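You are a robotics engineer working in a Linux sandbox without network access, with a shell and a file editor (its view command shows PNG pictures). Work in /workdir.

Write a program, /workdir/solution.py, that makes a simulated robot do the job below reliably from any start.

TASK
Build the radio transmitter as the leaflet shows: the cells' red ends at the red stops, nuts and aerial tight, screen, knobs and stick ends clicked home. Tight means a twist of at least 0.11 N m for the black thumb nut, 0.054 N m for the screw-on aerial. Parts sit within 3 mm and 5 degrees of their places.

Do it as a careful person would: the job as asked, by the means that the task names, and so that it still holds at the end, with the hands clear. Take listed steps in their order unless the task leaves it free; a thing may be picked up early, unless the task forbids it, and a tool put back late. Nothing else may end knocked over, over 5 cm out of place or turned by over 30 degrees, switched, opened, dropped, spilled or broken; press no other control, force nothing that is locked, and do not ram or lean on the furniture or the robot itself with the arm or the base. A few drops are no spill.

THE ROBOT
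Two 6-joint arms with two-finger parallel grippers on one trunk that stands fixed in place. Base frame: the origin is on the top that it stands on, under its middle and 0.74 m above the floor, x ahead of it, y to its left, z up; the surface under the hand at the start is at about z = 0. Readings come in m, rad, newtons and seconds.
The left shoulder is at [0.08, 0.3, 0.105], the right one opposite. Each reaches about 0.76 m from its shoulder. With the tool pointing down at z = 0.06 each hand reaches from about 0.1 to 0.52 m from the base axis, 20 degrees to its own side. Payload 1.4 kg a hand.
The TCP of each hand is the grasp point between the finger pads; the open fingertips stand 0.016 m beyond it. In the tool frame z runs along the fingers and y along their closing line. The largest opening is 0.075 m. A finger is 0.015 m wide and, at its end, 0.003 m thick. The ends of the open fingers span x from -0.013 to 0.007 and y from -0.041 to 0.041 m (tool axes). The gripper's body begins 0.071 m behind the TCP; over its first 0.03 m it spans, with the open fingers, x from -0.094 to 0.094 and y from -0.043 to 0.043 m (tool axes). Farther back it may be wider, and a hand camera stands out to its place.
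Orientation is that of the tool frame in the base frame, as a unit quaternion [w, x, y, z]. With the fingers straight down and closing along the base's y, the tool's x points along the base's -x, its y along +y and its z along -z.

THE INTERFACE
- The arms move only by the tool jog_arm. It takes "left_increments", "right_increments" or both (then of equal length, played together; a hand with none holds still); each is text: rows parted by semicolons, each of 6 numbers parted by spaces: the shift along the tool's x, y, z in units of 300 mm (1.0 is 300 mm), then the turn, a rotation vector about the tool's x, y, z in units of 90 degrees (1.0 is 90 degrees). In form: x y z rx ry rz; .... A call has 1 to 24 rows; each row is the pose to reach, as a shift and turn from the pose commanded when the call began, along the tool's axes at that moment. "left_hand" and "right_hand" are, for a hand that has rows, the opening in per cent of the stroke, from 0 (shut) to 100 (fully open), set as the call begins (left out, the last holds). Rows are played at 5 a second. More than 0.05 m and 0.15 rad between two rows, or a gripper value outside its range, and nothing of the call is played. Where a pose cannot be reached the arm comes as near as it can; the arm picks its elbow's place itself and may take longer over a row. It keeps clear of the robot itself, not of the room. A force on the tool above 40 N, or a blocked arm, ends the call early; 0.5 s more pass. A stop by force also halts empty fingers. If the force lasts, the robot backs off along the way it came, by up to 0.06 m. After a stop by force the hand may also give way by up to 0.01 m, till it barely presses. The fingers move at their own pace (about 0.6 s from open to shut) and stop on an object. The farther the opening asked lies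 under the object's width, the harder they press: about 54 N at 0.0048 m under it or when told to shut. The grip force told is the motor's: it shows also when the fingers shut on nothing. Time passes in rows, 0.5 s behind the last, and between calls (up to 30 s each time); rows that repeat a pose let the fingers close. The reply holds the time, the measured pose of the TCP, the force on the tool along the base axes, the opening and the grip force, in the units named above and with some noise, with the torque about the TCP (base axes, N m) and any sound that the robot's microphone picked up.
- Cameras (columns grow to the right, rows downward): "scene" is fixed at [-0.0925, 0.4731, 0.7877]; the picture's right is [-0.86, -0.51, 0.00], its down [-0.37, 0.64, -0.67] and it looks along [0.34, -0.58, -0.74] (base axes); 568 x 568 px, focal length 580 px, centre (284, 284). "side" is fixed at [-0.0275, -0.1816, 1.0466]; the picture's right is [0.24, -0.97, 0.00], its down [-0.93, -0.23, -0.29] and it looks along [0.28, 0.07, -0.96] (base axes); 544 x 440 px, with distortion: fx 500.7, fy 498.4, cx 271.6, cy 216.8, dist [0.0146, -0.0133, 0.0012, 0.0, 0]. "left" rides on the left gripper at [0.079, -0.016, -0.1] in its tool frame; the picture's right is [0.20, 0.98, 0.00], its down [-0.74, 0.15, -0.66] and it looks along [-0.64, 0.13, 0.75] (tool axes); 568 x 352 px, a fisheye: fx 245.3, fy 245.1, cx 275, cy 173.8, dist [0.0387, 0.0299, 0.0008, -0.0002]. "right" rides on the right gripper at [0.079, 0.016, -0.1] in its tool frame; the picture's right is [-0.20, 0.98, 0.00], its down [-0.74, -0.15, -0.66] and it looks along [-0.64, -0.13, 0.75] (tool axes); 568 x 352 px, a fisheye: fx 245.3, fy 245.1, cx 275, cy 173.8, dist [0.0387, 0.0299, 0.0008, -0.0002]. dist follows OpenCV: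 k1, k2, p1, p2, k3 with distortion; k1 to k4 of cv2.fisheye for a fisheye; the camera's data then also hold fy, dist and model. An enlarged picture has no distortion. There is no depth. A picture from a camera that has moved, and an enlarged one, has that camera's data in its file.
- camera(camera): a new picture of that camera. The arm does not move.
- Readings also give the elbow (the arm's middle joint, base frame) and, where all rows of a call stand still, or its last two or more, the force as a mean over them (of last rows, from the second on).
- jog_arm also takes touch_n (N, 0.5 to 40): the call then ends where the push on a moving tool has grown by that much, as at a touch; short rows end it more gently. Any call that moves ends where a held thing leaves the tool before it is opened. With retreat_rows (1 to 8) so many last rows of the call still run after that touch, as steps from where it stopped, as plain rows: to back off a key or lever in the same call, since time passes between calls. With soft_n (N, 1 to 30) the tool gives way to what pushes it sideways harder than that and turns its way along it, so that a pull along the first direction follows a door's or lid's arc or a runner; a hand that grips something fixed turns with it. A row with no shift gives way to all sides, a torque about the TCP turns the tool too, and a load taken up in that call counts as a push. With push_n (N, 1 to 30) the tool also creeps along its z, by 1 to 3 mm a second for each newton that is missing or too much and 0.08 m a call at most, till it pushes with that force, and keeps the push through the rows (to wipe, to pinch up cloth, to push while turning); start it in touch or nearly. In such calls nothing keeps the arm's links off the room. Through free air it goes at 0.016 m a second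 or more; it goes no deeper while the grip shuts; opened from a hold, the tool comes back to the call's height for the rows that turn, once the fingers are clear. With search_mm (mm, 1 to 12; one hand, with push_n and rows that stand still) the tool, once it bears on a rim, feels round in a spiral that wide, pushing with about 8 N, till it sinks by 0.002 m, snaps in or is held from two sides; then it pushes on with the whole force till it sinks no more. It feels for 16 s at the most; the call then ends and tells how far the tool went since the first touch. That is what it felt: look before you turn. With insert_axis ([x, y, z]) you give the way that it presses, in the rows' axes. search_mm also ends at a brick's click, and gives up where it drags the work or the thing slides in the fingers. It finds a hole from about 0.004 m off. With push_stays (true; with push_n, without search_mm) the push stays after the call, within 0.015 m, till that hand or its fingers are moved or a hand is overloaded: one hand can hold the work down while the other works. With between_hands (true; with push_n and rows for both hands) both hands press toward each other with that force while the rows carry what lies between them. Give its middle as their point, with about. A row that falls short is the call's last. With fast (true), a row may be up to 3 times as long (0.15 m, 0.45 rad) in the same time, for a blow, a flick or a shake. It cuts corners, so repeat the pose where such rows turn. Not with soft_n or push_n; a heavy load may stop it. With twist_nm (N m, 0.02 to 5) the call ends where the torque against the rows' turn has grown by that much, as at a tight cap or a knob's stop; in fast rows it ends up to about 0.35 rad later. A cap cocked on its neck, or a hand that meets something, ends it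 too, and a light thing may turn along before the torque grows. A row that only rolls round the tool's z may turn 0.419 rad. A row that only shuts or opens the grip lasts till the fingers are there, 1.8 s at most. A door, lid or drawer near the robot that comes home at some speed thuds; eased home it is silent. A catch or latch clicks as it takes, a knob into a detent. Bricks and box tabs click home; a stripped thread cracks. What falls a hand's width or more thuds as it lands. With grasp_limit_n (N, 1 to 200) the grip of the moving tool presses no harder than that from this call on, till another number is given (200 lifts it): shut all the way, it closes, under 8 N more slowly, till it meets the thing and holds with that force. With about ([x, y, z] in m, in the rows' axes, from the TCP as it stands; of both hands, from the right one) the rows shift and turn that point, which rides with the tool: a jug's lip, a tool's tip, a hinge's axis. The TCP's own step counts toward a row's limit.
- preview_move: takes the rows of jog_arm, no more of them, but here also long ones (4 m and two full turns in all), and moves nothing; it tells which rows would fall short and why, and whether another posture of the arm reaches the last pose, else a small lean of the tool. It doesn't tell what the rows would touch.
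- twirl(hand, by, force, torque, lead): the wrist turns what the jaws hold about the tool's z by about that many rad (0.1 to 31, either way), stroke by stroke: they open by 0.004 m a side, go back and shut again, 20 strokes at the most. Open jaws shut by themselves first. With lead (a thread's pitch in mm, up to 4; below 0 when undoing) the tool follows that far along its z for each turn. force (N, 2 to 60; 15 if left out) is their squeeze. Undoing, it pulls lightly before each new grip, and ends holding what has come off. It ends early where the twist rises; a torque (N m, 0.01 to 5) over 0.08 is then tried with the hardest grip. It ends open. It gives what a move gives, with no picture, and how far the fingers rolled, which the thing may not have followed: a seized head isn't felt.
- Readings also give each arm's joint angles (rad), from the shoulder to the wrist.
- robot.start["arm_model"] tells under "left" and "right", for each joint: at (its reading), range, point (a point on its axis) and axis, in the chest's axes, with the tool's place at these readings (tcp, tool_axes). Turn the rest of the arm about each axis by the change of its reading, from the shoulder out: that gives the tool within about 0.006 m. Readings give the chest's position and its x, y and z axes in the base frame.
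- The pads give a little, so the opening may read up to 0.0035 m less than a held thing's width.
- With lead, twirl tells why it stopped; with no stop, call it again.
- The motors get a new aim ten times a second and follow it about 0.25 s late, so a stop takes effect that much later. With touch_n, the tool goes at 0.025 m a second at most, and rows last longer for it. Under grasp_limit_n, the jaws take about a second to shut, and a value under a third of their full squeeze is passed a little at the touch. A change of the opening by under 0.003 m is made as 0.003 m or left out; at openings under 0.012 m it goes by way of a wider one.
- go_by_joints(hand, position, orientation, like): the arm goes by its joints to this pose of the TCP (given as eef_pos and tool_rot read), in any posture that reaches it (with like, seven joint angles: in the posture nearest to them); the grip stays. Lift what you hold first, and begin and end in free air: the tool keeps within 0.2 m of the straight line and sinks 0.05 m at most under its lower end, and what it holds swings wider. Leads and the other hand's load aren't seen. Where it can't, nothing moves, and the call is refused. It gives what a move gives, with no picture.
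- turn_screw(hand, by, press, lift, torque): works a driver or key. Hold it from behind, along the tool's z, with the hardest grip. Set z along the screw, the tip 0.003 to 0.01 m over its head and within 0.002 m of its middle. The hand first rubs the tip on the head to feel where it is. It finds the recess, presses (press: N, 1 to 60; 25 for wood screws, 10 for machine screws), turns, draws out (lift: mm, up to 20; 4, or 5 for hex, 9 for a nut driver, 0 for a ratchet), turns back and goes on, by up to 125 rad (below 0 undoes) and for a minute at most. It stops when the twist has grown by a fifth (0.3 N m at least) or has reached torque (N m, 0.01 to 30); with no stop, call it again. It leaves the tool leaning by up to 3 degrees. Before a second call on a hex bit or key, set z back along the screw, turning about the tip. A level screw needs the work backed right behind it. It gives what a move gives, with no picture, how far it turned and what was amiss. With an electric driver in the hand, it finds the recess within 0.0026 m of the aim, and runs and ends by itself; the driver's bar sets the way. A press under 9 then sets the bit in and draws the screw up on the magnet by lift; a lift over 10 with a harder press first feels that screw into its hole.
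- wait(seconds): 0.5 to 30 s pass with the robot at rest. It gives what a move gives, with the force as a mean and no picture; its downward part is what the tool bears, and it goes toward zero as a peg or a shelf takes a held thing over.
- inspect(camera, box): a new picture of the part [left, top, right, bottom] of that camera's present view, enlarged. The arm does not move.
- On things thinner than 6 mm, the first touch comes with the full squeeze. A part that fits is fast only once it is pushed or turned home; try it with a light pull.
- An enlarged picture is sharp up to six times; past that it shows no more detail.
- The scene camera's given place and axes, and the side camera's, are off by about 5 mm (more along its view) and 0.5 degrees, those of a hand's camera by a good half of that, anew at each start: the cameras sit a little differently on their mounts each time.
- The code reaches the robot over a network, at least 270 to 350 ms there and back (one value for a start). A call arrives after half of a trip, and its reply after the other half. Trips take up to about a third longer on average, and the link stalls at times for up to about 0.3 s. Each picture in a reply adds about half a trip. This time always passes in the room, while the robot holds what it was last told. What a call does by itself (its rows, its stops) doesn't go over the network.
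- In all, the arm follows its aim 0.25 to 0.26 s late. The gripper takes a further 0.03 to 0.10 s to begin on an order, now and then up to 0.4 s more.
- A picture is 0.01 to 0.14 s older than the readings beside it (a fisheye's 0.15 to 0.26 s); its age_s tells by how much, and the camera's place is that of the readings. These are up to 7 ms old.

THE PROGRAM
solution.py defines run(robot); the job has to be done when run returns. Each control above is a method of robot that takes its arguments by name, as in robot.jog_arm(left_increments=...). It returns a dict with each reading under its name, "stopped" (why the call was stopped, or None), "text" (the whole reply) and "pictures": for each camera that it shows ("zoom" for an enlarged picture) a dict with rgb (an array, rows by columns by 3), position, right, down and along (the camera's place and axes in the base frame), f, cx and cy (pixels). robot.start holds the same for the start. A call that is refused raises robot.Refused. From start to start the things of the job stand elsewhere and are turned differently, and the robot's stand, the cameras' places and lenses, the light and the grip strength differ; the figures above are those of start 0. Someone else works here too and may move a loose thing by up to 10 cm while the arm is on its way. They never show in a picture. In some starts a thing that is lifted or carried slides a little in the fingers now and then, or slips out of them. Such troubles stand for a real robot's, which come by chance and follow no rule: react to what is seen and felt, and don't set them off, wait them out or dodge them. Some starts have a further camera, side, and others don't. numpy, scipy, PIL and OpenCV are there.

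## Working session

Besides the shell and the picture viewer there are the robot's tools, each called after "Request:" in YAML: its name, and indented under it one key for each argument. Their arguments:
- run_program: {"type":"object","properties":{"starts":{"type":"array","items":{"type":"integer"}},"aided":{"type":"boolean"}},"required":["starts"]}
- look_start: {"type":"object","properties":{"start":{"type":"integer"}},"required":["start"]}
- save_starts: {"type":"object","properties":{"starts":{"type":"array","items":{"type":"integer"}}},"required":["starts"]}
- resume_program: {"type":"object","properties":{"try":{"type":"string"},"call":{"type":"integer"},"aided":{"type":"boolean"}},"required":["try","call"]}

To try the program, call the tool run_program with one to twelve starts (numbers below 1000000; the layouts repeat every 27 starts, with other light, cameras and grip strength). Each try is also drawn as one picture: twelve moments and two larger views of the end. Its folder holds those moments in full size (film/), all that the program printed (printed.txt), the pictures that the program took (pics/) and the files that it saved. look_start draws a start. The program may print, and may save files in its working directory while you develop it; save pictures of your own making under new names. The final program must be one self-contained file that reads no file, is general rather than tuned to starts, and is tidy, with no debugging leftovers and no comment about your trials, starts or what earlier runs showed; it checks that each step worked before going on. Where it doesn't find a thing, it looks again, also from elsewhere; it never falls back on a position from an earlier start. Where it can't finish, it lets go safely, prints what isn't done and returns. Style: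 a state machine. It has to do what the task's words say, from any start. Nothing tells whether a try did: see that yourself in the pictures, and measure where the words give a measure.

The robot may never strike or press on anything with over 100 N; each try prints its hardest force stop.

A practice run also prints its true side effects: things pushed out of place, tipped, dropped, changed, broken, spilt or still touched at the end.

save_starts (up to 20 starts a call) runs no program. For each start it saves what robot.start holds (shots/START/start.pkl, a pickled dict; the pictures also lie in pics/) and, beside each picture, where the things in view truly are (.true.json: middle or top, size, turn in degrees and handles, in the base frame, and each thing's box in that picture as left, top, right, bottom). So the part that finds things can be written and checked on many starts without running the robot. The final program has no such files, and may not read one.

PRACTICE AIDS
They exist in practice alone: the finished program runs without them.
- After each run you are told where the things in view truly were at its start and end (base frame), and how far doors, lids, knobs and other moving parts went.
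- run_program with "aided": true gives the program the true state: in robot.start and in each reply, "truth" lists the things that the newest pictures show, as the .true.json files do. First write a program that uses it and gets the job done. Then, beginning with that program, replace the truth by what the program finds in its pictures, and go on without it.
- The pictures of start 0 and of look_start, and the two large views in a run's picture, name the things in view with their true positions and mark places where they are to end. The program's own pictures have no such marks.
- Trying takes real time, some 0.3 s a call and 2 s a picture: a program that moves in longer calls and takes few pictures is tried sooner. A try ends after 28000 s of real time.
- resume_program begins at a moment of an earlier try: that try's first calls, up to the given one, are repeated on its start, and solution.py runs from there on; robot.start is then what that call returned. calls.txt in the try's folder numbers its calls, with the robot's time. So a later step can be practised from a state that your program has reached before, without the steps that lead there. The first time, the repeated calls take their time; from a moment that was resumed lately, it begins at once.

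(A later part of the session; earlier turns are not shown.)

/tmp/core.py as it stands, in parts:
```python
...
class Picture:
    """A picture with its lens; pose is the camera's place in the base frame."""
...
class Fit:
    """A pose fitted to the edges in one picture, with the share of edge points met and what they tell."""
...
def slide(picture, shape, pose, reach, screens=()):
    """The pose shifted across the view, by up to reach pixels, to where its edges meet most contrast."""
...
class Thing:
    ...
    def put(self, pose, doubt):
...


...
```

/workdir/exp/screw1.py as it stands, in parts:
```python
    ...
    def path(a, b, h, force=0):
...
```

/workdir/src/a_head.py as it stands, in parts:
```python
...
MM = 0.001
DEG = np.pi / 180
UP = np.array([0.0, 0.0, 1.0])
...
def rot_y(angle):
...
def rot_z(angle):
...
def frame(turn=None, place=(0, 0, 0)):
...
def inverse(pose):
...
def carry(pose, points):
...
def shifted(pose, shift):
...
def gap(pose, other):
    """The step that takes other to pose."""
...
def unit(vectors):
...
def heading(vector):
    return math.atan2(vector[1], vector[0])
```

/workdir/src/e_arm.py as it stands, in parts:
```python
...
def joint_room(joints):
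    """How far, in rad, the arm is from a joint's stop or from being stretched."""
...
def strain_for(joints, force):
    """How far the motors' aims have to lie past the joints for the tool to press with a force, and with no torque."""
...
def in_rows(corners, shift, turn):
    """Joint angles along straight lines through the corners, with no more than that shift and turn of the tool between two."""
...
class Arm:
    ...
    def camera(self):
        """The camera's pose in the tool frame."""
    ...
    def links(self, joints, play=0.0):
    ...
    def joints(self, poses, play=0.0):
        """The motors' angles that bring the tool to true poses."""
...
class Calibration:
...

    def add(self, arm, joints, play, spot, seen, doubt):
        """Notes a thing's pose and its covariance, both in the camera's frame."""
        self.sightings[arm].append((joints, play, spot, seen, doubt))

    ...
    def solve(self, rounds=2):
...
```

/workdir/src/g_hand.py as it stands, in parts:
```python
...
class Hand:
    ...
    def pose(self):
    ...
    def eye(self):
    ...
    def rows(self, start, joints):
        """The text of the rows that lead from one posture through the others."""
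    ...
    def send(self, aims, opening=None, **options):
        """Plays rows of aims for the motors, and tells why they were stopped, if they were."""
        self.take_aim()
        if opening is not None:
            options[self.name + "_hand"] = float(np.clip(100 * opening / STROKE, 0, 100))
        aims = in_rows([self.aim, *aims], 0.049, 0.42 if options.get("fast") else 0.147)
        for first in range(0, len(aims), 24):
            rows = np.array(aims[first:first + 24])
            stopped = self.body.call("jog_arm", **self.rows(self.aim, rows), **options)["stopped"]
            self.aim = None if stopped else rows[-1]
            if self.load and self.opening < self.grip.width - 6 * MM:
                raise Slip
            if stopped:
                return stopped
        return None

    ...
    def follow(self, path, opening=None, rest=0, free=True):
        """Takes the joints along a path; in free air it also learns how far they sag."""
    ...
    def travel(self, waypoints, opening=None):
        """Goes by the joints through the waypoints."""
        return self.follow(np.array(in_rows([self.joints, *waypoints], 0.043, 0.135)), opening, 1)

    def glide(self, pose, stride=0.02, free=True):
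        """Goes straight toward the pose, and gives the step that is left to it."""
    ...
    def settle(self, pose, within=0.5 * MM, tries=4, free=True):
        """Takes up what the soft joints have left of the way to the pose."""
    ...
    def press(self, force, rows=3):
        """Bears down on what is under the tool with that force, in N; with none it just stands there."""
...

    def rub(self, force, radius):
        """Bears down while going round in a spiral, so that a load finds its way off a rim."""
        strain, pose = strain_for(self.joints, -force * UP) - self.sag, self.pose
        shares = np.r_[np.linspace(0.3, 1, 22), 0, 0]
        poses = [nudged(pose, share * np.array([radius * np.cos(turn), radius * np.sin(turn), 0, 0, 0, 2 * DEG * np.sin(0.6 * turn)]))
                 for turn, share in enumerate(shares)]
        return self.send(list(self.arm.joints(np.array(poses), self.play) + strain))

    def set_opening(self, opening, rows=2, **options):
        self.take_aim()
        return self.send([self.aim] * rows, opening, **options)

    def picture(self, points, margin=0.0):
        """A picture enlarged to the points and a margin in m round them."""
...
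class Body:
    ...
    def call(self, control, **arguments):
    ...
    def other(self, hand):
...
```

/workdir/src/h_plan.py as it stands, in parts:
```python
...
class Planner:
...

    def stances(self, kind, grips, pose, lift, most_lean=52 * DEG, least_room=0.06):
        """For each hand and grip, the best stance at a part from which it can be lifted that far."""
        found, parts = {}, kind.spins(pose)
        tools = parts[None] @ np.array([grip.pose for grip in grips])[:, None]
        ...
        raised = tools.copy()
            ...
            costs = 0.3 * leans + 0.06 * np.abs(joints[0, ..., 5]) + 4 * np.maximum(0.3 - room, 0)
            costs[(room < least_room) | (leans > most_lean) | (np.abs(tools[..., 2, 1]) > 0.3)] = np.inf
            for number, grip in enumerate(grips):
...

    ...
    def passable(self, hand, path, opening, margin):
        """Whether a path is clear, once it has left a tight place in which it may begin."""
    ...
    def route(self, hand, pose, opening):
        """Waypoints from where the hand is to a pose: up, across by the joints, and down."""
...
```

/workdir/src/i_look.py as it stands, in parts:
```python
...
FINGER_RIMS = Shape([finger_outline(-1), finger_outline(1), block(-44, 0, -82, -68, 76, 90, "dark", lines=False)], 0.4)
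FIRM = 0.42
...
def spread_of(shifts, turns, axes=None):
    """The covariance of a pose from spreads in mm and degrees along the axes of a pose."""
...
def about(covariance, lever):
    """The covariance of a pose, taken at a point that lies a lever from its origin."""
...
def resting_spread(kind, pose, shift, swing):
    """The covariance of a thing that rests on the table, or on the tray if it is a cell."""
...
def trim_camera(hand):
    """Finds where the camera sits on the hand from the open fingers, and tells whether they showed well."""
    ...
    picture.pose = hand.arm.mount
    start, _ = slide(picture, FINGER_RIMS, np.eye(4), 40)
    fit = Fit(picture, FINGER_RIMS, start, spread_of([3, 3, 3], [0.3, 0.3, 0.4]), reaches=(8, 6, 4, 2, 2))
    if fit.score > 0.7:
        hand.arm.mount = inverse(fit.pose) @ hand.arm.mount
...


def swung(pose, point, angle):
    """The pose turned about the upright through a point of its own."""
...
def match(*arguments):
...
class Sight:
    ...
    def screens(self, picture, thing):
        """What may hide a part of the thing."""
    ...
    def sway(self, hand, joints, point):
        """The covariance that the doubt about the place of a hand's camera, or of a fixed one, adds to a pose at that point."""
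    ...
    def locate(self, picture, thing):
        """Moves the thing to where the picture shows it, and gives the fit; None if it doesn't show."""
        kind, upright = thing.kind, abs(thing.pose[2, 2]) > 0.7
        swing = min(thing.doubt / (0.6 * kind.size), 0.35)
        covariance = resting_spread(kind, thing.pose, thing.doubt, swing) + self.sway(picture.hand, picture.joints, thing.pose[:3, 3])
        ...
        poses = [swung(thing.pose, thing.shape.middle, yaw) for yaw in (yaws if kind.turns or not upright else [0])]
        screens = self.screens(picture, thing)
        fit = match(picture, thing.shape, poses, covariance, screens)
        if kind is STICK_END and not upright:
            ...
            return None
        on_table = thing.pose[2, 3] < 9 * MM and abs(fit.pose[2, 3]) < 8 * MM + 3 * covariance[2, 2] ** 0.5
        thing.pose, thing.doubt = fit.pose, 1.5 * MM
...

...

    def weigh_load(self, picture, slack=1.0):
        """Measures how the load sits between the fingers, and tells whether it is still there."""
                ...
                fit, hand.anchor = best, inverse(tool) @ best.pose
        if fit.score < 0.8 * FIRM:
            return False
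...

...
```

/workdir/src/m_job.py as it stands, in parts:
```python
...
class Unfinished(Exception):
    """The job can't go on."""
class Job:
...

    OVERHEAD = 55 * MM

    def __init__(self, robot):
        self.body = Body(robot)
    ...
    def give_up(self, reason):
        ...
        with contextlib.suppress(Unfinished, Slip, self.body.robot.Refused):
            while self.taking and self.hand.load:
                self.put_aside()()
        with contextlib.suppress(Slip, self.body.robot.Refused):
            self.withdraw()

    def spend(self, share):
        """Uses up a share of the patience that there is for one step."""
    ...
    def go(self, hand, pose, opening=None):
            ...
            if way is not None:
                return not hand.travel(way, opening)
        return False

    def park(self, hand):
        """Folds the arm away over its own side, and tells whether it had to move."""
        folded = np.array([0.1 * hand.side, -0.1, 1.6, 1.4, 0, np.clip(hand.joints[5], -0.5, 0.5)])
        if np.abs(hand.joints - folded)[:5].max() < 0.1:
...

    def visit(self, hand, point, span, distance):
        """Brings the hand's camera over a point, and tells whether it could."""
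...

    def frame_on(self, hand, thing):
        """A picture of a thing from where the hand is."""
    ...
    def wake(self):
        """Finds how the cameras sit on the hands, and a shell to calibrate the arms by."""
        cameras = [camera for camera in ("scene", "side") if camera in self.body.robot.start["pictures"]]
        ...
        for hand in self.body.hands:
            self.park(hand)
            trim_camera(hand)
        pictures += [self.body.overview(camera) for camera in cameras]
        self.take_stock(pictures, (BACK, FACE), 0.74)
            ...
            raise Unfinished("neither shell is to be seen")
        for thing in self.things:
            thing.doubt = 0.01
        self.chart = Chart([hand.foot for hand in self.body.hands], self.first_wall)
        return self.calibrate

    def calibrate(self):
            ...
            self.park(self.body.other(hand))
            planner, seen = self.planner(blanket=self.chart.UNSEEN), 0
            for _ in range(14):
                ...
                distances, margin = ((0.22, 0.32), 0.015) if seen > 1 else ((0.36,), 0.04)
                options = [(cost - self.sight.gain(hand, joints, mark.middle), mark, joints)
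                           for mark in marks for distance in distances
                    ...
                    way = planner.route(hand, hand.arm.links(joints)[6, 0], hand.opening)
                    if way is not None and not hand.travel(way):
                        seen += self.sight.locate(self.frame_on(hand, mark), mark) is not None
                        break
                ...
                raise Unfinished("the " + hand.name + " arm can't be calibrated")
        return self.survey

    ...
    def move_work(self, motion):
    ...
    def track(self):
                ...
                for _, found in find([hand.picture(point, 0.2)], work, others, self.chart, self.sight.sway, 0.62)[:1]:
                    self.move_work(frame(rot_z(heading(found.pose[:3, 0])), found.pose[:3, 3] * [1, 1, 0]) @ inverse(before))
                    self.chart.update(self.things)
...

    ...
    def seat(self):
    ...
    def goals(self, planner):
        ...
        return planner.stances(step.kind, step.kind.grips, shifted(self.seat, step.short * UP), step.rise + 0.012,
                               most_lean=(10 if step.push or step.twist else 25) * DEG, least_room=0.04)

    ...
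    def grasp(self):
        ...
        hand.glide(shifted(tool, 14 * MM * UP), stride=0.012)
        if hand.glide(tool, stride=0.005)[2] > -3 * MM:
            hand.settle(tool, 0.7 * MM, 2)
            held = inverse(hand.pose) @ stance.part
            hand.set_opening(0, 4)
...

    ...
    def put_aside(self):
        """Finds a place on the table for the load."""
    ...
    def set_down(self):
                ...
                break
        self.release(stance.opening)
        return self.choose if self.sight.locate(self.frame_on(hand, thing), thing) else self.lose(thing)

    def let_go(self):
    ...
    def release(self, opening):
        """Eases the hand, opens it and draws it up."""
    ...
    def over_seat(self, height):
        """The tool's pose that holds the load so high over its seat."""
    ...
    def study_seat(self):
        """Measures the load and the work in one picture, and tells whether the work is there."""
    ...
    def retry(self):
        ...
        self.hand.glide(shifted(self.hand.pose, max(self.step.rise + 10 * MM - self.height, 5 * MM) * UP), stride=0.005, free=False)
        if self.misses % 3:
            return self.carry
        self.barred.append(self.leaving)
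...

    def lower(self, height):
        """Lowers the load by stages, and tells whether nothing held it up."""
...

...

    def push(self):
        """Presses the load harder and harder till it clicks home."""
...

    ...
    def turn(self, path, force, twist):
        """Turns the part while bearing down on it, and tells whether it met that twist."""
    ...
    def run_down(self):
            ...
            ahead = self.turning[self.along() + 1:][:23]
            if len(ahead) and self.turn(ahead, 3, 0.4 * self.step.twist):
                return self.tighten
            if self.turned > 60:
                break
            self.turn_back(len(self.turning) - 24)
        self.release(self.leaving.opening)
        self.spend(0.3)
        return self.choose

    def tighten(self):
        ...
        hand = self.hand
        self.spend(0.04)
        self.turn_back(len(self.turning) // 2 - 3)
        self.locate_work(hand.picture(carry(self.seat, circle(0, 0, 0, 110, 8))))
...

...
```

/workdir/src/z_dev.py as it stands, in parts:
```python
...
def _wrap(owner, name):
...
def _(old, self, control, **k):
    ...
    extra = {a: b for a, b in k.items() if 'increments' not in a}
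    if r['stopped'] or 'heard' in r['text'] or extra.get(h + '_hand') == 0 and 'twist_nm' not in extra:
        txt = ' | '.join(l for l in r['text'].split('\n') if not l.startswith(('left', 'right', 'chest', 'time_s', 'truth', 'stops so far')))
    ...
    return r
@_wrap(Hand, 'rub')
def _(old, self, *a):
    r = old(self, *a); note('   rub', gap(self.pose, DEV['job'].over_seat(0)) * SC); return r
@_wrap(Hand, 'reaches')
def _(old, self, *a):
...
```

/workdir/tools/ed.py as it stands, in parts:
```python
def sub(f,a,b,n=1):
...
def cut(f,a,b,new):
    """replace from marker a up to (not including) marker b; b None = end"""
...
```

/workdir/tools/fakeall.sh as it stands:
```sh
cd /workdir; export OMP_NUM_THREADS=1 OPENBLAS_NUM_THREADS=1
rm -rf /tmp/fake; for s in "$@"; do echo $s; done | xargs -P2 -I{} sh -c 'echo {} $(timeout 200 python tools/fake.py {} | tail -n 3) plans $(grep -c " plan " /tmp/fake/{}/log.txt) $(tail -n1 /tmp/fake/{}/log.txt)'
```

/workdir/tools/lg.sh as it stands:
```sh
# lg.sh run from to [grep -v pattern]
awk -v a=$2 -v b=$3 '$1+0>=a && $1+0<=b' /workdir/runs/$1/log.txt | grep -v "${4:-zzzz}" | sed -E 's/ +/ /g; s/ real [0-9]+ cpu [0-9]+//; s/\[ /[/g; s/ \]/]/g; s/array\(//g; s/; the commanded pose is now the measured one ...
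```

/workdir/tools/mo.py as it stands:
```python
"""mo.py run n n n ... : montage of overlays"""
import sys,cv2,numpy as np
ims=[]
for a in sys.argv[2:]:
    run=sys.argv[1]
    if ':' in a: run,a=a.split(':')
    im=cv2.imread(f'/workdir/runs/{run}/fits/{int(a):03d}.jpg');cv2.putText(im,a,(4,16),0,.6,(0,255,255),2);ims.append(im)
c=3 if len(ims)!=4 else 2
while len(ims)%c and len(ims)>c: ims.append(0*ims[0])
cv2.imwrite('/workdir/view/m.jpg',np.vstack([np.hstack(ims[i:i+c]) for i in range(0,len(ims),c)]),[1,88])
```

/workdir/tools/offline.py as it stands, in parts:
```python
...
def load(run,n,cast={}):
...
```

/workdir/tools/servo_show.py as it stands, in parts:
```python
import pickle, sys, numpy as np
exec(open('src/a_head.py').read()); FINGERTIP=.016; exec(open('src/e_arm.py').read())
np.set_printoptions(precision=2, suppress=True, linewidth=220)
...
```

View /workdir/view/m.jpg

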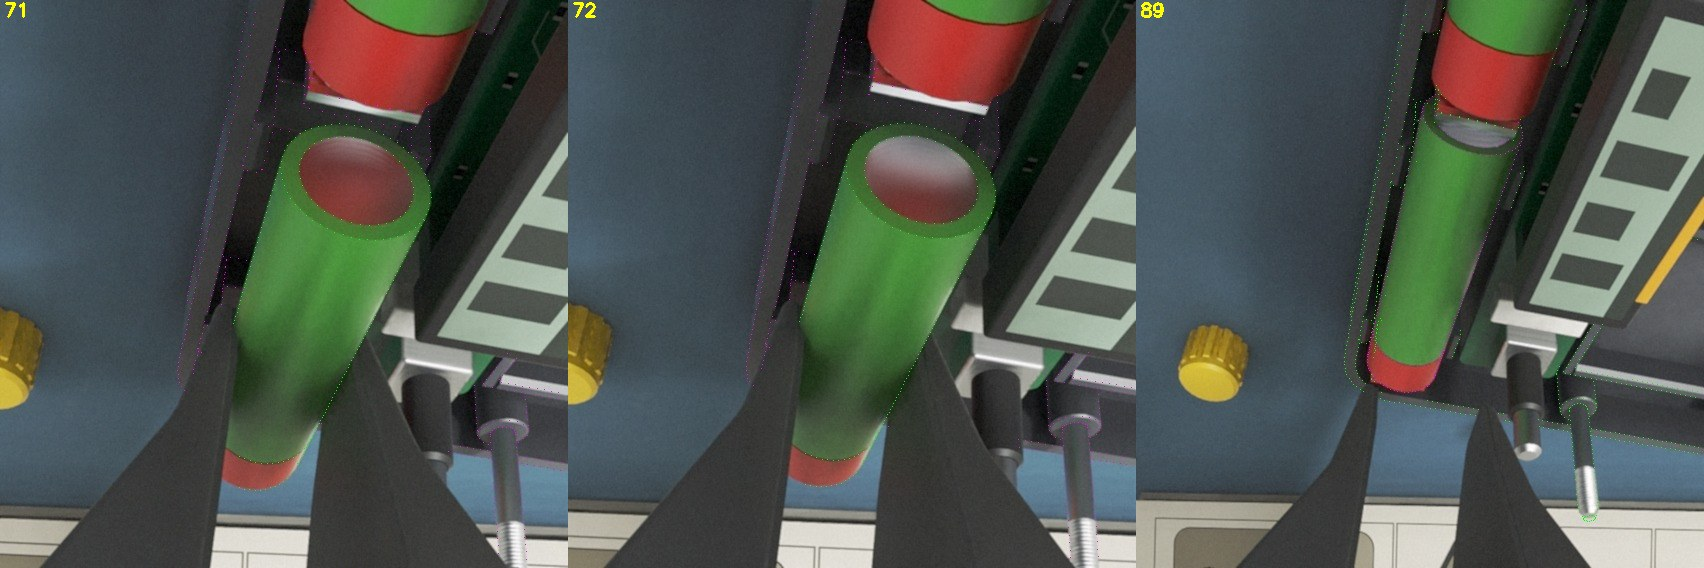

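```bash
cd /workdir; grep -h -B3 -A1 "   rub" runs/01[0-6]*/log.txt | grep -E "press|rub" | sed -E 's/ +/ /g' | paste - - | cut -c1-170 | head -30; grep -h "out of reach" runs/017_start4/log.txt | head -3 | cut -c1-900
```

```text
 718 1105.2 press 2.5 [ 1. -0.01 2. 0.14 -0.26 0.01]	 719 1110.9 rub [ 0.85 0.78 0.49 0.18 -0.04 0.07]
1016 1818.8 press 2.5 [ 0.6 -1.08 9.75 -0.08 -0.18 0.16]	1017 1824.5 rub [ 0.31 -0.97 9.89 -0.43 -0.13 -0.2 ]
1167 2057.2 press 2.5 [-1.11 -0.36 9.71 -0.08 0.4 -0.24]	1168 2062.9 rub [-1.05 0.11 9.94 -0.24 0.43 -0.47]
1182 2079.3 press 2.5 [ 0.82 0.45 12.26 0.43 -0.3 0.08]	1183 2084.9 rub [ 0.72 0.75 12.24 0.06 -0.13 -0.08]
1197 2101.2 press 2.5 [ 0.57 0.38 12.28 0.71 -0.23 0.07]	1198 2106.9 rub [-0.03 0.49 12.36 0.65 -0.17 -0.5 ]
1231 2150.2 press 2.5 [-0.81 -0.68 8.02 -0.05 0.29 0.11]	1232 2155.9 rub [-0.93 -0.57 8.24 -0.25 0.7 -0.34]
1246 2172.0 press 2.5 [-0.7 0.61 8.18 -0.03 0.32 -0.08]	1247 2177.7 rub [-1.45 0.91 8.07 -0.08 0.55 -0.49]
1260 2193.0 press 2.5 [ 0.71 -0.29 10.62 0.31 -0.27 -0.19]	1261 2198.6 rub [ 0.6 0.41 11.01 0.24 -0.03 -0.36]
 253 473.8 press 2.5 [ 0.61 0.05 13.4 -0.11 -0.19 -0.17]	 254 479.4 rub [ 0.68 -0.08 13.31 -0.19 -0.31 -0.43]
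 270 498.9 press 2.5 [ 1.07 -0.95 12.95 -0.3 -0.32 -0.04]	 271 504.7 rub [ 1.27 -1.24 13.06 -0.43 -0.43 -0.07]
 283 520.2 press 2.5 [ 2.12 -0.81 12.91 -0.37 -0.21 0.1 ]	 284 525.8 rub [ 2.51 -0.9 12.92 -0.69 -0.27 -0.07]
 316 574.0 press 2.5 [ 1.2 -0.54 12.98 -0.14 -0.15 0. ]	 317 579.6 rub [ 0.81 -0.98 13. -0.59 -0.45 -0.24]
right hand out of reach, approached as far as the arm can: row 19 (row 19: the arm would meet the other arm; short by 0.023 m and 0.14 rad)
right hand out of reach, approached as far as the arm can: row 6 (row 6: joint 4 at its end (1 is at the shoulder); short by 0.013 m and 0.0 rad)
```

```bash
cd /workdir; bash tools/lg.sh 016_start4 1101 1215 "take_aim\|travel" 150 | head -120
```

```text
1101 pic 212 locate face shell True 0.692 397 moved [0.19 -0.46 -0.04 -0.11 -0. -0.19] z 18.6 tilt 0.34
1101 seated? stick end 0.746 [0. 0.02 -0.42 2.25 -0.21 0.21]
1101 == choose aerial pat 1.00
1101 plan aerial [0.39 -0.19 0.01] 2 0.8s [('right', -90, '', 11, 25, 0.2, [0.37, -0.21, 0.01])), ('right', -90, '', 11, 25, 0.17, [0.18, -0.16, 0.01]
1101 == approach aerial pat 0.97
1107 pic 213 locate aerial True 0.674 318 moved [0.21 -1.44 -0.68 -1. 1.16 0.16] z 7.9 tilt 94.84
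1107 merit 0.75
1107 == grasp aerial pat 0.97
1108 glide [-2.74 -1.27 -48.63] left [0.56 0.19 0.61 0.01 -0.07 0.26]
1109 glide [0.56 0.19 -13.39] left [0.47 -0.01 0.18 -0.05 -0.24 -0.03]
1110 jog_arm right {'right_hand': 0.0} F [1.1, 0.8, 1.5] T -0.01 op 0.009 54.1 
1111 glide [0. 0. 25.] left [-0.56 -0.11 1.38 0.05 -0.11 -0.02]
1112 pic 214 load aerial True 0.591 off [0.14 0.01 0.07 0.1 -0.25 -0.34] 
1112 == set_down aerial pat 0.97
1114 pic 215 load aerial True 0.592 off [0.18 -0.02 0.1 0.08 -0.34 -0.36] 
1115 glide [0.17 -0.91 -19.65] left [0. 0.39 1.04 0.09 0.01 -0.24]
1116 glide [0. 0.39 -4.] left [-0.29 0.19 -3.4 0.09 0.02 -0.14]
1119 glide [0. 0. 30.] left [-0.16 0.35 0.83 0.07 0.15 0.12]
1120 pic 216 locate aerial True 0.631 316 moved [-1.75 -2.62 0.05 1.69 -1.87 4.99] z 10.7 tilt 90.66
1120 == choose aerial pat 0.97
1120 plan aerial [0.19 -0.14 0.01] 2 0.9s [('left', 45, '', 11, 25, 0.46, [0.17, -0.16, 0.01])), ('left', 45, '', 11, 25, 0.47, [0.1, -0.1, 0.]))]
1120 == approach aerial pat 0.95
1126 pic 217 locate aerial True 0.705 354 moved [6.25 4.42 -0.79 2.47 -1.99 1.55] z 9.9 tilt 87.49
1126 merit 0.753
1126 == grasp aerial pat 0.95
1127 glide [4.82 3.65 -39.85] left [0.86 -0.17 0.17 0.04 -0.04 0.14]
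1128 glide [0.86 -0.17 -13.83] left [0.48 1.39 -3. 0.68 -0.09 -0.17]
1129 glide [0.48 1.39 -3.] left [0.16 1.35 -2.99 0.6 0.03 -0.02]
1130 glide [0.16 1.35 -2.99] left [0.14 1.37 -3.19 0.6 0.03 -0.05]
1131 jog_arm left {'left_hand': 0.0} F [-1.4, 0.4, 0.3] T -0.03 op 0.009 53.9 
1132 glide [0. 0. 25.] left [0.87 -0.56 2.85 -0.22 -0.22 0.03]
1133 pic 218 load aerial True 0.556 off [1.77 -1.17 -0.3 0.44 -0.1 0.51] SLID
1133 == set_down aerial pat 0.95
1136 pic 219 load aerial True 0.501 off [0.17 0.48 -0.03 -0.6 0.47 -0.43] 
1137 glide [-0.31 -0.53 -13.28] left [0.1 0.66 -3.61 -0.47 -0.41 -0.01]
1138 glide [0.1 0.66 -8.61] left [1.07 0.69 -7.83 0.13 -1.21 -0.25]
1141 glide [0. 0. 30.] left [-0.1 -0.27 1.33 -0.11 -0.02 0.04]
1142 pic 220 locate aerial True 0.58 217 moved [0.2 0.3 0.27 -0.02 -0.01 0.31] z 7.2 tilt 1.23
1142 == choose aerial pat 0.95
1142 plan aerial [0.1 -0.1 0.03] 2 0.0s [('right', 0, '', 15, 29, 0.01, [0.1 , -0.1 , 0.01])), ('right', 0, '', 15, 29, 0.02, [0.19, 0.03, 0.04]))]
1142 == approach aerial pat 0.92
1148 pic 221 locate aerial True 0.556 351 moved [-0.52 -2.76 -0.14 0.03 -0.05 -0.69] z 7.1 tilt 1.18
1148 merit 0.658
1148 == grasp aerial pat 0.92
1149 glide [-1.68 -3.26 -44.69] left [-0.06 0.77 0.65 0.39 -0.16 0.12]
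1150 glide [-0.06 0.77 -13.35] left [-0.14 0.34 0.04 0.38 -0.16 0.12]
1151 jog_arm right {'right_hand': 0.0} F [-0.7, 0.0, 1.2] T 0.01 op 0.015 54.2 
1152 glide [0. 0. 25.] left [-0.25 -0.19 0.19 -0.29 0.18 0.08]
1153 pic 222 load aerial True 0.548 off [0.17 0.62 1.56 0.39 -2.18 -0.05] SLID
1153 == carry aerial pat 0.92
1155 pic 223 load aerial True 0.612 off [-0.08 0.12 0.15 -0.23 0.07 -0.03] 
1155 pic 223 locate face shell True 0.819 426 moved [-0.41 -1.17 -0.1 0.1 0.01 0.1] z 18.5 tilt 0.26
1155 guide module 0.787 46 [-0.1 0.9 0.02 -0.04 0. -0.]
1155 == align aerial pat 0.92
1156 glide [1.53 -0.62 -17.37] left [0.92 0.52 -0.41 0.18 -0.3 0.16]
1157 glide [0.92 0.52 -0.41] left [1.57 -0.05 -0.24 -0.1 -0.11 0.2]
1158 pic 224 load aerial True 0.607 off [-0.03 -0.01 0.11 -0.09 0.06 -0.04] 
1158 pic 224 locate face shell True 0.792 316 moved [0.05 0.93 0.15 0.02 -0.14 0.2] z 18.6 tilt 0.19
1158 guide module 0.0 0 [0. 0. 0. 0. 0. 0.]
1159 glide [1.62 0.94 -0.16] left [1.06 1.7 -0.03 0.24 -0.42 -0.2]
1160 glide [1.06 1.7 -0.03] left [1.39 1.01 0.12 0.38 -0.17 -0.05]
1161 pic 225 load aerial True 0.587 off [-0.06 0.01 0.09 -0.11 -0.01 -0.03] 
1161 pic 225 locate face shell True 0.786 307 moved [-0.05 -0.59 -0.19 -0. 0.02 0.02] z 18.5 tilt 0.19
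1161 guide module 0.0 0 [0. 0. 0. 0. 0. 0.]
1162 glide [1.39 0.41 -0.08] left [1.14 1.1 -0.28 -0.01 -0.43 -0.08]
1163 glide [1.14 1.1 -0.28] left [0.54 0.43 -0.34 0.12 -0.26 -0.01]
1164 glide [0.54 0.43 -0.34] left [0.91 0.52 -0.23 -0.03 -0.17 -0.19]
1165 glide [0.91 0.52 -0.23] left [0.75 0.8 -0.48 0.22 -0.14 0.09]
1165 == insert aerial pat 0.92
1166 glide [0.75 0.78 -5.] left [0.73 0.11 -4.35 0.17 -0.34 0.25]
1167 press 2.5 [-1.11 -0.36 9.71 -0.08 0.4 -0.24]
1168 rub [-1.05 0.11 9.94 -0.24 0.43 -0.47]
1169 pic 226 load aerial True 0.601 off [-0.08 0.02 0.11 -0.19 -0.02 -0.05] 
1169 pic 226 locate face shell True 0.798 319 moved [0.24 0.38 -0.17 0.08 0.03 -0.15] z 18.3 tilt 0.13
1169 guide module 0.0 0 [0. 0. 0. 0. 0. 0.]
1169 == retry aerial pat 0.92 h 10.2
1171 glide [0. 0. 7.03] left [-0.01 -0.07 0.03 -0. 0. 0.01]
1171 == carry aerial pat 0.86
1173 pic 227 load aerial True 0.607 off [-0.18 0.13 0.13 -0.32 -0.22 -0.04] 
1173 pic 227 locate face shell True 0.795 479 moved [0.46 -0.14 0.37 0.02 -0.14 0.12] z 18.7 tilt 0.11
1173 guide module 0.714 47 [0.18 -0.13 0.01 0.01 0. -0.]
1173 == align aerial pat 0.86
1174 glide [-0.3 -1.6 -18.09] left [-0.51 -1.15 -2.02 -0.4 0.15 -0.03]
1175 glide [-0.51 -1.15 -2.02] left [-0.59 -0.52 -2.46 -0.28 0.24 0.04]
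1176 pic 228 load aerial True 0.621 off [-0.16 0.04 0.15 -0.22 -0.1 -0.04] 
1176 pic 228 locate face shell True 0.799 347 moved [0.08 -0.08 -0.17 0.03 0. 0.05] z 18.5 tilt 0.09
1176 guide module 0.0 5 [0. 0. 0. 0. 0. 0.]
1177 glide [-0.51 -0.63 -2.63] left [-0.15 -0.29 -2.04 -0.44 0.32 0.09]
1178 glide [-0.15 -0.29 -2.04] left [-0.25 -0.48 -2.24 -0.42 0.06 0.07]
1179 glide [-0.25 -0.48 -2.24] left [-0.27 -0.54 -2.73 -0.12 0.2 -0.16]
1180 glide [-0.27 -0.54 -2.73] left [0.43 0.06 -2.35 -0.42 0.05 -0.07]
1180 == insert aerial pat 0.86
1181 glide [0.43 0.06 -5.] left [-0.35 -0.47 -4.69 -0.47 0.15 -0.09]
1182 press 2.5 [0.82 0.45 12.26 0.43 -0.3 0.08]
1183 rub [0.72 0.75 12.24 0.06 -0.13 -0.08]
1184 pic 229 load aerial True 0.6 off [-0.09 0.08 0.12 -0.33 0.04 -0.04] 
1184 pic 229 locate face shell True 0.795 345 moved [-1. 0.31 -0.21 0.03 0.02 0.23] z 18.3 tilt 0.06
1184 guide module 0.0 6 [0. 0. 0. 0. 0. 0.]
1184 == retry aerial pat 0.86 h 12.5
1186 glide [0. 0. 5.] left [-0.46 -0.08 1.72 -0.1 -0.06 0.01]
1186 == carry aerial pat 0.80
1188 pic 230 load aerial True 0.604 off [-0.23 0.15 0.15 -0.42 -0.31 -0.04] 
1188 pic 230 locate face shell True 0.818 475 moved [0.12 -0.15 0.28 0.02 -0.07 -0.25] z 18.6 tilt 0.12
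1188 guide module 0.698 46 [0.28 -0.21 0.01 0.01 0.01 -0.]
1188 == align aerial pat 0.80
1189 glide [-1.26 -0.71 -16.32] left [-0.23 -0.61 -2.48 -0.53 0.23 0.01]
1190 glide [-0.23 -0.61 -2.48] left [-0.45 -0.13 -2.22 -0.27 0.18 0.05]
1191 pic 231 load aerial True 0.602 off [-0.1 0.12 0.1 -0.4 -0.02 -0.04] 
1191 pic 231 locate face shell True 0.746 269 moved [0.01 -0.56 -0.46 0.01 0.11 0.03] z 18.1 tilt 0.02
1191 guide module 0.0 3 [0. 0. 0. 0. 0. 0.]
1192 glide [-0.33 -0.69 -2.75] left [-0.57 -0.97 -2.76 -0.37 0.17 -0.06]
1193 glide [-0.57 -0.97 -2.76] left [-0.49 -0.63 -2.77 -0.37 0.18 0.06]
1194 glide [-0.49 -0.63 -2.77] left [-0.2 -0.46 -2.81 -0.15 0.19 0.05]
1195 glide [-0.2 -0.46 -2.81] left [0.16 -0.48 -2.54 -0.34 0.34 -0.04]
1195 == insert aerial pat 0.80
1196 glide [0.16 -0.48 -5.] left [-0.29 -0.4 -4.58 -0.55 0.2 -0.07]
1197 press 2.5 [0.57 0.38 12.28 0.71 -0.23 0.07]
1198 rub [-0.03 0.49 12.36 0.65 -0.17 -0.5]
1199 pic 232 load aerial True 0.604 off [-0.16 0.1 0.12 -0.41 -0.15 -0.05] 
1199 pic 232 locate face shell True 0.805 346 moved [-0.44 0.69 -0.19 -0. 0.01 0.12] z 17.9 tilt 0.01
```

```bash
cd /workdir; grep -hE "== (push|start_thread)" runs/01[0-9]*/log.txt | awk '{print $4,$5,$NF}' | sort | awk '{k=$1" "$2; a[k]=a[k]" "$3} END{for(k in a) print k, a[k]}'; grep -h "trim" runs/01[0-6]*/log.txt | awk '{print $4,$5}' | tr '\n' ' '; ls runs/016_start13/fits | head -4; python tools/mo.py 016_start13 1 2
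```

```text
push stick  0.2 0.3 0.7 2.4
push knob  0.9 1.7 2.3 3.7
start_thread aerial  3.4 3.4 4.3
push screen  1.5 2.0 2.2 2.4 2.5 2.7 3.0
start_thread thumb  3.4 3.7 3.9 4.0 4.2 4.7 5.4 6.3
left 0.934 right 0.884 left 0.519 right 0.916 left 0.91 right 0.93 left 0.94 right 0.935 left 0.521 right 0.917 left 0.938 right 0.938 left 0.944 right 0.876 left 0.89 right 0.888 001.jpg
001.pkl
002.jpg
002.pkl
```

View /workdir/view/m.jpg

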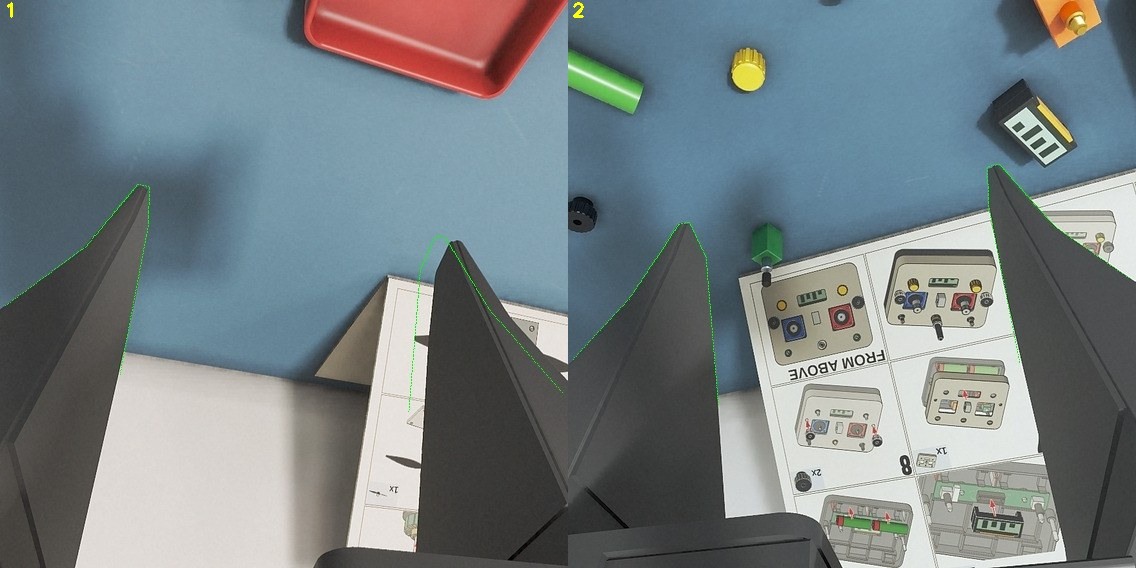

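```bash
cd /workdir; export OMP_NUM_THREADS=1 OPENBLAS_NUM_THREADS=1; cp -r src /tmp/src_016; cat > /tmp/e1.py <<'E'
from ed import *
# --- head
sub('a_head.py','''    return math.atan2(vector[1], vector[0])

''','''    return math.atan2(vector[1], vector[0])


def flat(pose):
    """The pose put level on the table."""
    return frame(rot_z(heading(pose[:3, 0])), pose[:3, 3] * [1, 1, 0])
''')
# --- hand
sub('g_hand.py','''            stopped = self.body.call("jog_arm", **self.rows(self.aim, rows), **options)["stopped"]
''','''            reply = self.body.call("jog_arm", **self.rows(self.aim, rows), **options)
            stopped = reply["stopped"] or "out of reach" * ("out of reach" in reply["text"])
''')
cut('g_hand.py','    def rub(self','    def set_opening','')
sub('g_hand.py','''        """Goes by the joints through the waypoints."""
        return self.follow(np.array(in_rows([self.joints, *waypoints], 0.043, 0.135)), opening, 1)
''','''        """Goes by the joints through the waypoints, and tells whether it got to the last."""
        stopped = self.follow(np.array(in_rows([self.joints, *waypoints], 0.043, 0.135)), opening, 1)
        return not stopped and np.abs(self.joints - waypoints[-1]).max() < 4 * DEG
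''')
# --- plan
sub('h_plan.py','''most_lean=52 * DEG, least_room=0.06):
        """For each hand and grip, the best stance at a part from which it can be lifted that far."""''',
'''most_lean=52 * DEG, least_room=0.06, push=0.0):
        """For each hand and grip, the best stance at a part from which it can be lifted that far and given that push."""''')
sub('h_plan.py','''            costs[(room < least_room)''','''            if push:
                costs += 30 * np.maximum(0.04 - joint_room(joints[0] + strain_for(joints[0].reshape(-1, 6), -push * UP).reshape(joints[0].shape)), 0)
            costs[(room < least_room)''')
# --- look
cut('i_look.py','    start, _ = slide(picture, FINGER_RIMS','    if fit.score > 0.7:','''    starts = [slide(picture, FINGER_RIMS, frame(None, depth * MM * picture.pose[:3, 2]), 40)[0] for depth in (0, -3, 3, -6, 6, -9, 9)]
    fit = max((Fit(picture, FINGER_RIMS, start, spread_of([3, 3, 3], [0.3, 0.3, 0.4]), reaches=(8, 6, 4, 2, 2)) for start in starts),
              key=lambda fit: fit.score)
''')
cut('i_look.py','        kind, upright = thing.kind, abs(thing.pose[2, 2]) > 0.7\n        swing','        screens = self.screens(picture, thing)\n        fit = match','''        kind, pose, upright = thing.kind, thing.rested, abs(thing.pose[2, 2]) > 0.7
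        swing = min(thing.doubt / (0.6 * kind.size), 0.35)
        covariance = resting_spread(kind, pose, thing.doubt, swing) + self.sway(picture.hand, picture.joints, pose[:3, 3])
        step = 5 * MM / kind.size
        yaws = sorted(np.arange(-int(2 * swing / step), int(2 * swing / step) + 1) * step, key=abs)
        poses = [swung(pose, thing.shape.middle, yaw) for yaw in (yaws if kind.turns or not upright else [0])]
''')
sub('i_look.py','on_table = thing.pose[2, 3] < 9 * MM and','on_table = pose[2, 3] < 3 * MM and')
cut('i_look.py','    def weigh_load','        if fit.score < 0.8 * FIRM:','''    def weigh_load(self, picture):
        """Measures how the load sits between the fingers, and tells whether it is still there."""
        hand, tool = picture.hand, picture.tool
        expected, shape = tool @ hand.anchor, hand.load.shape
        pivot = tool @ frame(None, [0, 0, 12 * MM])
        lever = expected[:3, 3] - pivot[:3, 3]
        ray = tool[:3, :3] @ unit((carry(hand.anchor, shape.middle) - hand.arm.camera()[:3, 3]) * [1, 0, 1])
        snug = about(spread_of([0.8, 0.3, 0.5], [0.7, 1.5, 0.7], tool), lever)
        snug[:3, :3] += np.outer(ray, ray) * (1.2 * MM) ** 2
        fits = {depth: Fit(picture, shape, shifted(expected, depth * MM * ray), snug, picture.fingers, (6, 4, 2, 2)) for depth in (0, -2.5, 2.5)}
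        fit = fits[max(fits, key=lambda depth: fits[depth].score - 0.003 * depth ** 2)]
        miss = gap(fit.pose, expected)
        if fit.score < 0.62 or miss @ np.linalg.solve(snug, miss) > 16:
            loose = about(spread_of([2.5, 0.3, 4], [1, 12, 1], tool), lever)
            poses = [pivot @ frame(rot_y(swing * DEG)) @ inverse(pivot) @ expected for swing in (0, -6, 6, -13, 13, -22, 22)]
            best = max((match(picture, shape, [shifted(pose, depth * MM * ray) for pose in poses], loose, picture.fingers, 3)
                        for depth in (0, -4, 4, -8, 8)), key=lambda other: other.score)
            if best.score > max(fit.score + 0.05, FIRM):
                fit, hand.anchor = best, inverse(tool) @ best.pose
''')
# --- job
sub('m_job.py','''            while self.taking and self.hand.load:
                self.put_aside()()
''','''            while self.taking and self.hand.load:
                self.put_aside()()
            if self.taking:
                self.release(self.hand.opening + 8 * MM)
''')
sub('m_job.py','return not hand.travel(way, opening)','return hand.travel(way, opening)')
cut('m_job.py','        folded = np.array([0.1','    def visit','''        for swing, blanket in itertools.product((0.7, 0.4, 0.1), (self.OVERHEAD, 0.0)):
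            folded = np.array([swing * hand.side, -0.1, 1.6, 1.4, 0, 0])
            if np.abs(hand.joints - folded).max() < 0.1:
                return False
            planner = self.planner(blanket=blanket)
            if planner.passable(hand, folded[None], hand.opening, 0.02):
                way = planner.route(hand, hand.arm.links(folded)[6, 0], hand.opening)
                if way is not None:
                    return hand.travel(way)
        return False

''')
sub('m_job.py','''            self.park(hand)
            trim_camera(hand)
''','''            self.park(hand)
''')
sub('m_job.py','''        """Finds how the cameras sit on the hands, and a shell to calibrate the arms by."""''','''        """Finds a shell to calibrate the arms by."""''')
sub('m_job.py','''        for thing in self.things:
            thing.doubt = 0.01
''','''        for thing in self.things:
            thing.put(flat(thing.pose), 0.01)
''')
cut('m_job.py','            planner, seen = self.planner(blanket=self.chart.UNSEEN), 0','                options = [','''            planner, sightings = self.planner(blanket=self.chart.UNSEEN), self.sight.calibration.sightings[hand.arm]
            trimmed = False
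            for _ in range(16):
                if len(sightings) == 8:
                    break
                trimmed = trimmed or trim_camera(hand)
                distances, margin = ((0.22, 0.32), 0.015) if len(sightings) > 1 else ((0.36,), 0.04)
''')
cut('m_job.py','                    if way is not None and not hand.travel(way):\n                        seen','        return self.survey','''                    if way is not None and hand.travel(way):
                        self.sight.locate(self.frame_on(hand, mark), mark)
                        break
                for mark in marks:
                    mark.pose = flat(mark.pose) if mark.spot is None else self.sight.calibration.pose_of(mark.spot)
            if len(sightings) < 3 or not trimmed:
                raise Unfinished("the " + hand.name + " arm can't be calibrated")
''')
sub('e_arm.py','''    def add(self, arm''','''    def pose_of(self, spot):
        x, y, yaw = self.spots[spot]
        return frame(rot_z(yaw), [x, y, 0])

    def add(self, arm''')
sub('m_job.py','self.move_work(frame(rot_z(heading(found.pose[:3, 0])), found.pose[:3, 3] * [1, 1, 0]) @ inverse(before))','self.move_work(flat(found.pose) @ inverse(before))')
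sub('m_job.py','* DEG, least_room=0.04)','* DEG, least_room=0.04, push=step.push)')
cut('m_job.py','        if hand.glide(tool, stride=0.005)[2] > -3 * MM:','            held = inverse','''        if hand.glide(tool, stride=0.005)[2] > -5 * MM and hand.settle(tool, 0.7 * MM, 2)[2] > -3.5 * MM:
''')
sub('m_job.py','''        self.release(stance.opening)
        return self.choose if self.sight.locate''','''        self.release(stance.opening)
        thing.put(stance.part, 4 * MM)
        return self.choose if self.sight.locate''')
cut('m_job.py','    def lower(self','    def push(self','''    def lower(self, height, aside):
        """Lowers the load by stages, that far beside its guide, and tells whether nothing held it up."""
        for _ in range(8):
            before = self.height
            if before < height + 1.2 * MM:
                return True
            left = self.hand.glide(shifted(self.over_seat(max(before - 5 * MM, height)), aside), stride=0.003, free=False)
            if left[2] < -1.8 * MM or self.height > before - 0.3 * MM:
                return False
        return False

    def insert(self):
        """Lowers the load along its guide; where it meets the rim, it is lifted and tried a little to each side."""
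        hand, step = self.hand, self.step
        entered = step.rise - 2 * MM if step.push or step.twist else step.short + 2.5 * MM
        self.clicks, away = self.body.clicks, unit((self.seat[:3, 3] - hand.eye[:3, 3]) * [1, 1, 0])
        for ahead, sideways in self.PECKS:
            aside = (ahead * away + sideways * np.cross(UP, away)) * MM
            if aside.any():
                hand.press(0, 1)
                hand.settle(shifted(self.over_seat(self.height + 2.5 * MM), aside), 0.5 * MM, 3, free=False)
            if self.lower(step.short + 1 * MM, aside):
                hand.settle(shifted(self.over_seat(step.short + 1 * MM), aside), 0.7 * MM, 2, free=False)
            if not step.short or self.height > entered:
                hand.press(2.5)
            if self.height > entered and not aside.any():
                self.study_seat()
            if self.height <= entered:
                return self.push if step.push else self.start_thread if step.twist else self.check
        return self.retry

''')
sub('m_job.py','''    OVERHEAD = 55 * MM
''','''    OVERHEAD = 55 * MM
    PECKS = ((0, 0), (-1.1, 0), (1.1, 0), (0, 1.2), (0, -1.2), (-2.2, 0), (2.2, 0))
''')
sub('m_job.py','''        if self.misses % 3:
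            return self.carry''','''        if self.misses % 2:
            return self.carry''')
sub('m_job.py','self.turn(ahead, 3, 0.4 * self.step.twist)','self.turn(ahead, 6, 0.6 * self.step.twist)')
sub('m_job.py','''            if len(ahead) and self.turn(ahead, 6, 0.6 * self.step.twist):
                return self.tighten
            if self.turned > 60:
                break
''','''            if self.turned > 60:
                break
            if len(ahead) and self.turn(ahead, 6, 0.6 * self.step.twist):
                return self.tighten
''')
sub('m_job.py','''        self.spend(0.04)
        self.turn_back''','''        self.spend(0.005)
        self.turn_back''')
# --- dev
cut('z_dev.py',"@_wrap(Hand, 'rub')","@_wrap(Hand, 'reaches')",'')
sub('z_dev.py',"if r['stopped'] or 'heard' in r['text']","if r['stopped'] or 'out of reach' in r['text'] or 'heard' in r['text']")
E
PYTHONPATH=tools python /tmp/e1.py && bash tools/build.sh src/z_dev.py && grep -n "misses" src/m_job.py
```

```text
2564 solution.py
23:        self.final, self.patience, self.barred, self.misses, self.clicks, self.turned = False, 1.0, [], 0, 0, 0.0
421:            if not any(map(self.locate_work, looks)) and self.misses % 2 == 0:
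422:                self.misses += 1
465:        self.misses += 1
468:        if self.misses % 2:
585:                self.patience, self.barred, self.misses = 1.0, [], 0
```

```bash
cd /workdir; export OMP_NUM_THREADS=1 OPENBLAS_NUM_THREADS=1; cat src/[a-y]_*.py > /tmp/core.py; cat > /tmp/tr.py <<'E'
import sys,pickle,glob;sys.path.insert(0,'/tmp')
from core import *
np.set_printoptions(precision=2,suppress=True,linewidth=200)
for run in sorted(glob.glob('/workdir/runs/01[16]*')):
  for n in (1,2):
    d=pickle.load(open(run+'/fits/%03d.pkl'%n,'rb'))
    if not d['fits']: continue
    p=Picture(d['data']); p.pose=d['fits'][0][3]
    starts = [slide(p, FINGER_RIMS, frame(None, depth * MM * p.pose[:3, 2]), 40)[0] for depth in (0, -3, 3, -6, 6, -9, 9)]
    fits=[Fit(p, FINGER_RIMS, start, spread_of([3, 3, 3], [0.3, 0.3, 0.4]), reaches=(8, 6, 4, 2, 2)) for start in starts]
    b=max(fits,key=lambda f:f.score)
    print(run[-11:],d['hand'],np.array([f.score for f in fits]),gap(b.pose,np.eye(4))*[1e3,1e3,1e3,57,57,57])
E
python /tmp/tr.py; bash tools/fakeall.sh 0 1 2 3 9 12 13 15
```

```text
011_start10 left [0.93 0.93 0.93 0.65 0.93 0.65 0.93] [-2.74  1.58 -0.17  0.12 -0.07 -0.05]
011_start10 right [0.88 0.88 0.88 0.88 0.56 0.88 0.56] [ 2.25  0.98 -1.61  0.06  0.02  0.04]
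011_start13 left [0.52 0.91 0.52 0.91 0.49 0.91 0.45] [ 2.32  0.11 -6.21 -0.21 -0.12  0.02]
011_start13 right [0.92 0.92 0.39 0.92 0.52 0.92 0.52] [ 5.26  0.09 -2.34  0.33 -0.   -0.21]
011_start14 left [0.91 0.91 0.91 0.91 0.59 0.91 0.59] [-2.33 -0.14 -3.65 -0.17 -0.15  0.03]
011_start14 right [0.93 0.93 0.93 0.93 0.93 0.93 0.53] [-0.82 -0.73 -1.96  0.14 -0.14 -0.04]
011_start15 left [0.94 0.94 0.94 0.94 0.6  0.94 0.57] [ 0.92  1.23 -3.56 -0.18  0.11  0.15]
011_start15 right [0.94 0.41 0.93 0.39 0.93 0.5  0.93] [-5.86 -1.82  1.63 -0.04 -0.15  0.14]
016_start13 left [0.52 0.91 0.52 0.91 0.49 0.91 0.46] [ 2.32  0.11 -6.21 -0.22 -0.12  0.02]
016_start13 right [0.92 0.92 0.4  0.92 0.52 0.92 0.52] [ 5.25  0.09 -2.33  0.33 -0.   -0.21]
016_start15 left [0.94 0.94 0.94 0.94 0.56 0.94 0.57] [ 0.91  1.23 -3.5  -0.19  0.12  0.13]
016_start15 right [0.94 0.41 0.94 0.39 0.94 0.5  0.94] [-5.87 -1.82  1.64 -0.04 -0.15  0.14]
/016_start4 left [0.94 0.94 0.94 0.6  0.94 0.56 0.61] [-2.64 -1.11  2.29  0.09 -0.12 -0.19]
/016_start4 right [0.88 0.88 0.88 0.88 0.51 0.88 0.51] [ 1.22  1.17 -4.34  0.26 -0.11 -0.18]
/016_start9 left [0.89 0.89 0.89 0.89 0.55 0.74 0.54] [ 2.53  4.26 -1.63 -0.32 -0.15  0.23]
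/016_start9 right [0.89 0.89 0.89 0.89 0.89 0.48 0.89] [-1.67 -1.81  2.51 -0.04 -0.18  0.15]
1 plans 25 794 1194.4 end real 24 cpu 25
0 plans 28 740 1024.2 end real 37 cpu 38
3 plans 23 869 1389.4 end real 24 cpu 24
2 plans 27 771 1113.4 end real 36 cpu 37
12 plans 24 854 1266.6 end real 25 cpu 26
9 plans 26 748 1070.6 end real 27 cpu 28
13 plans 22 712 1031.2 end real 20 cpu 21
15 plans 24 793 1181.6 end real 23 cpu 24
```

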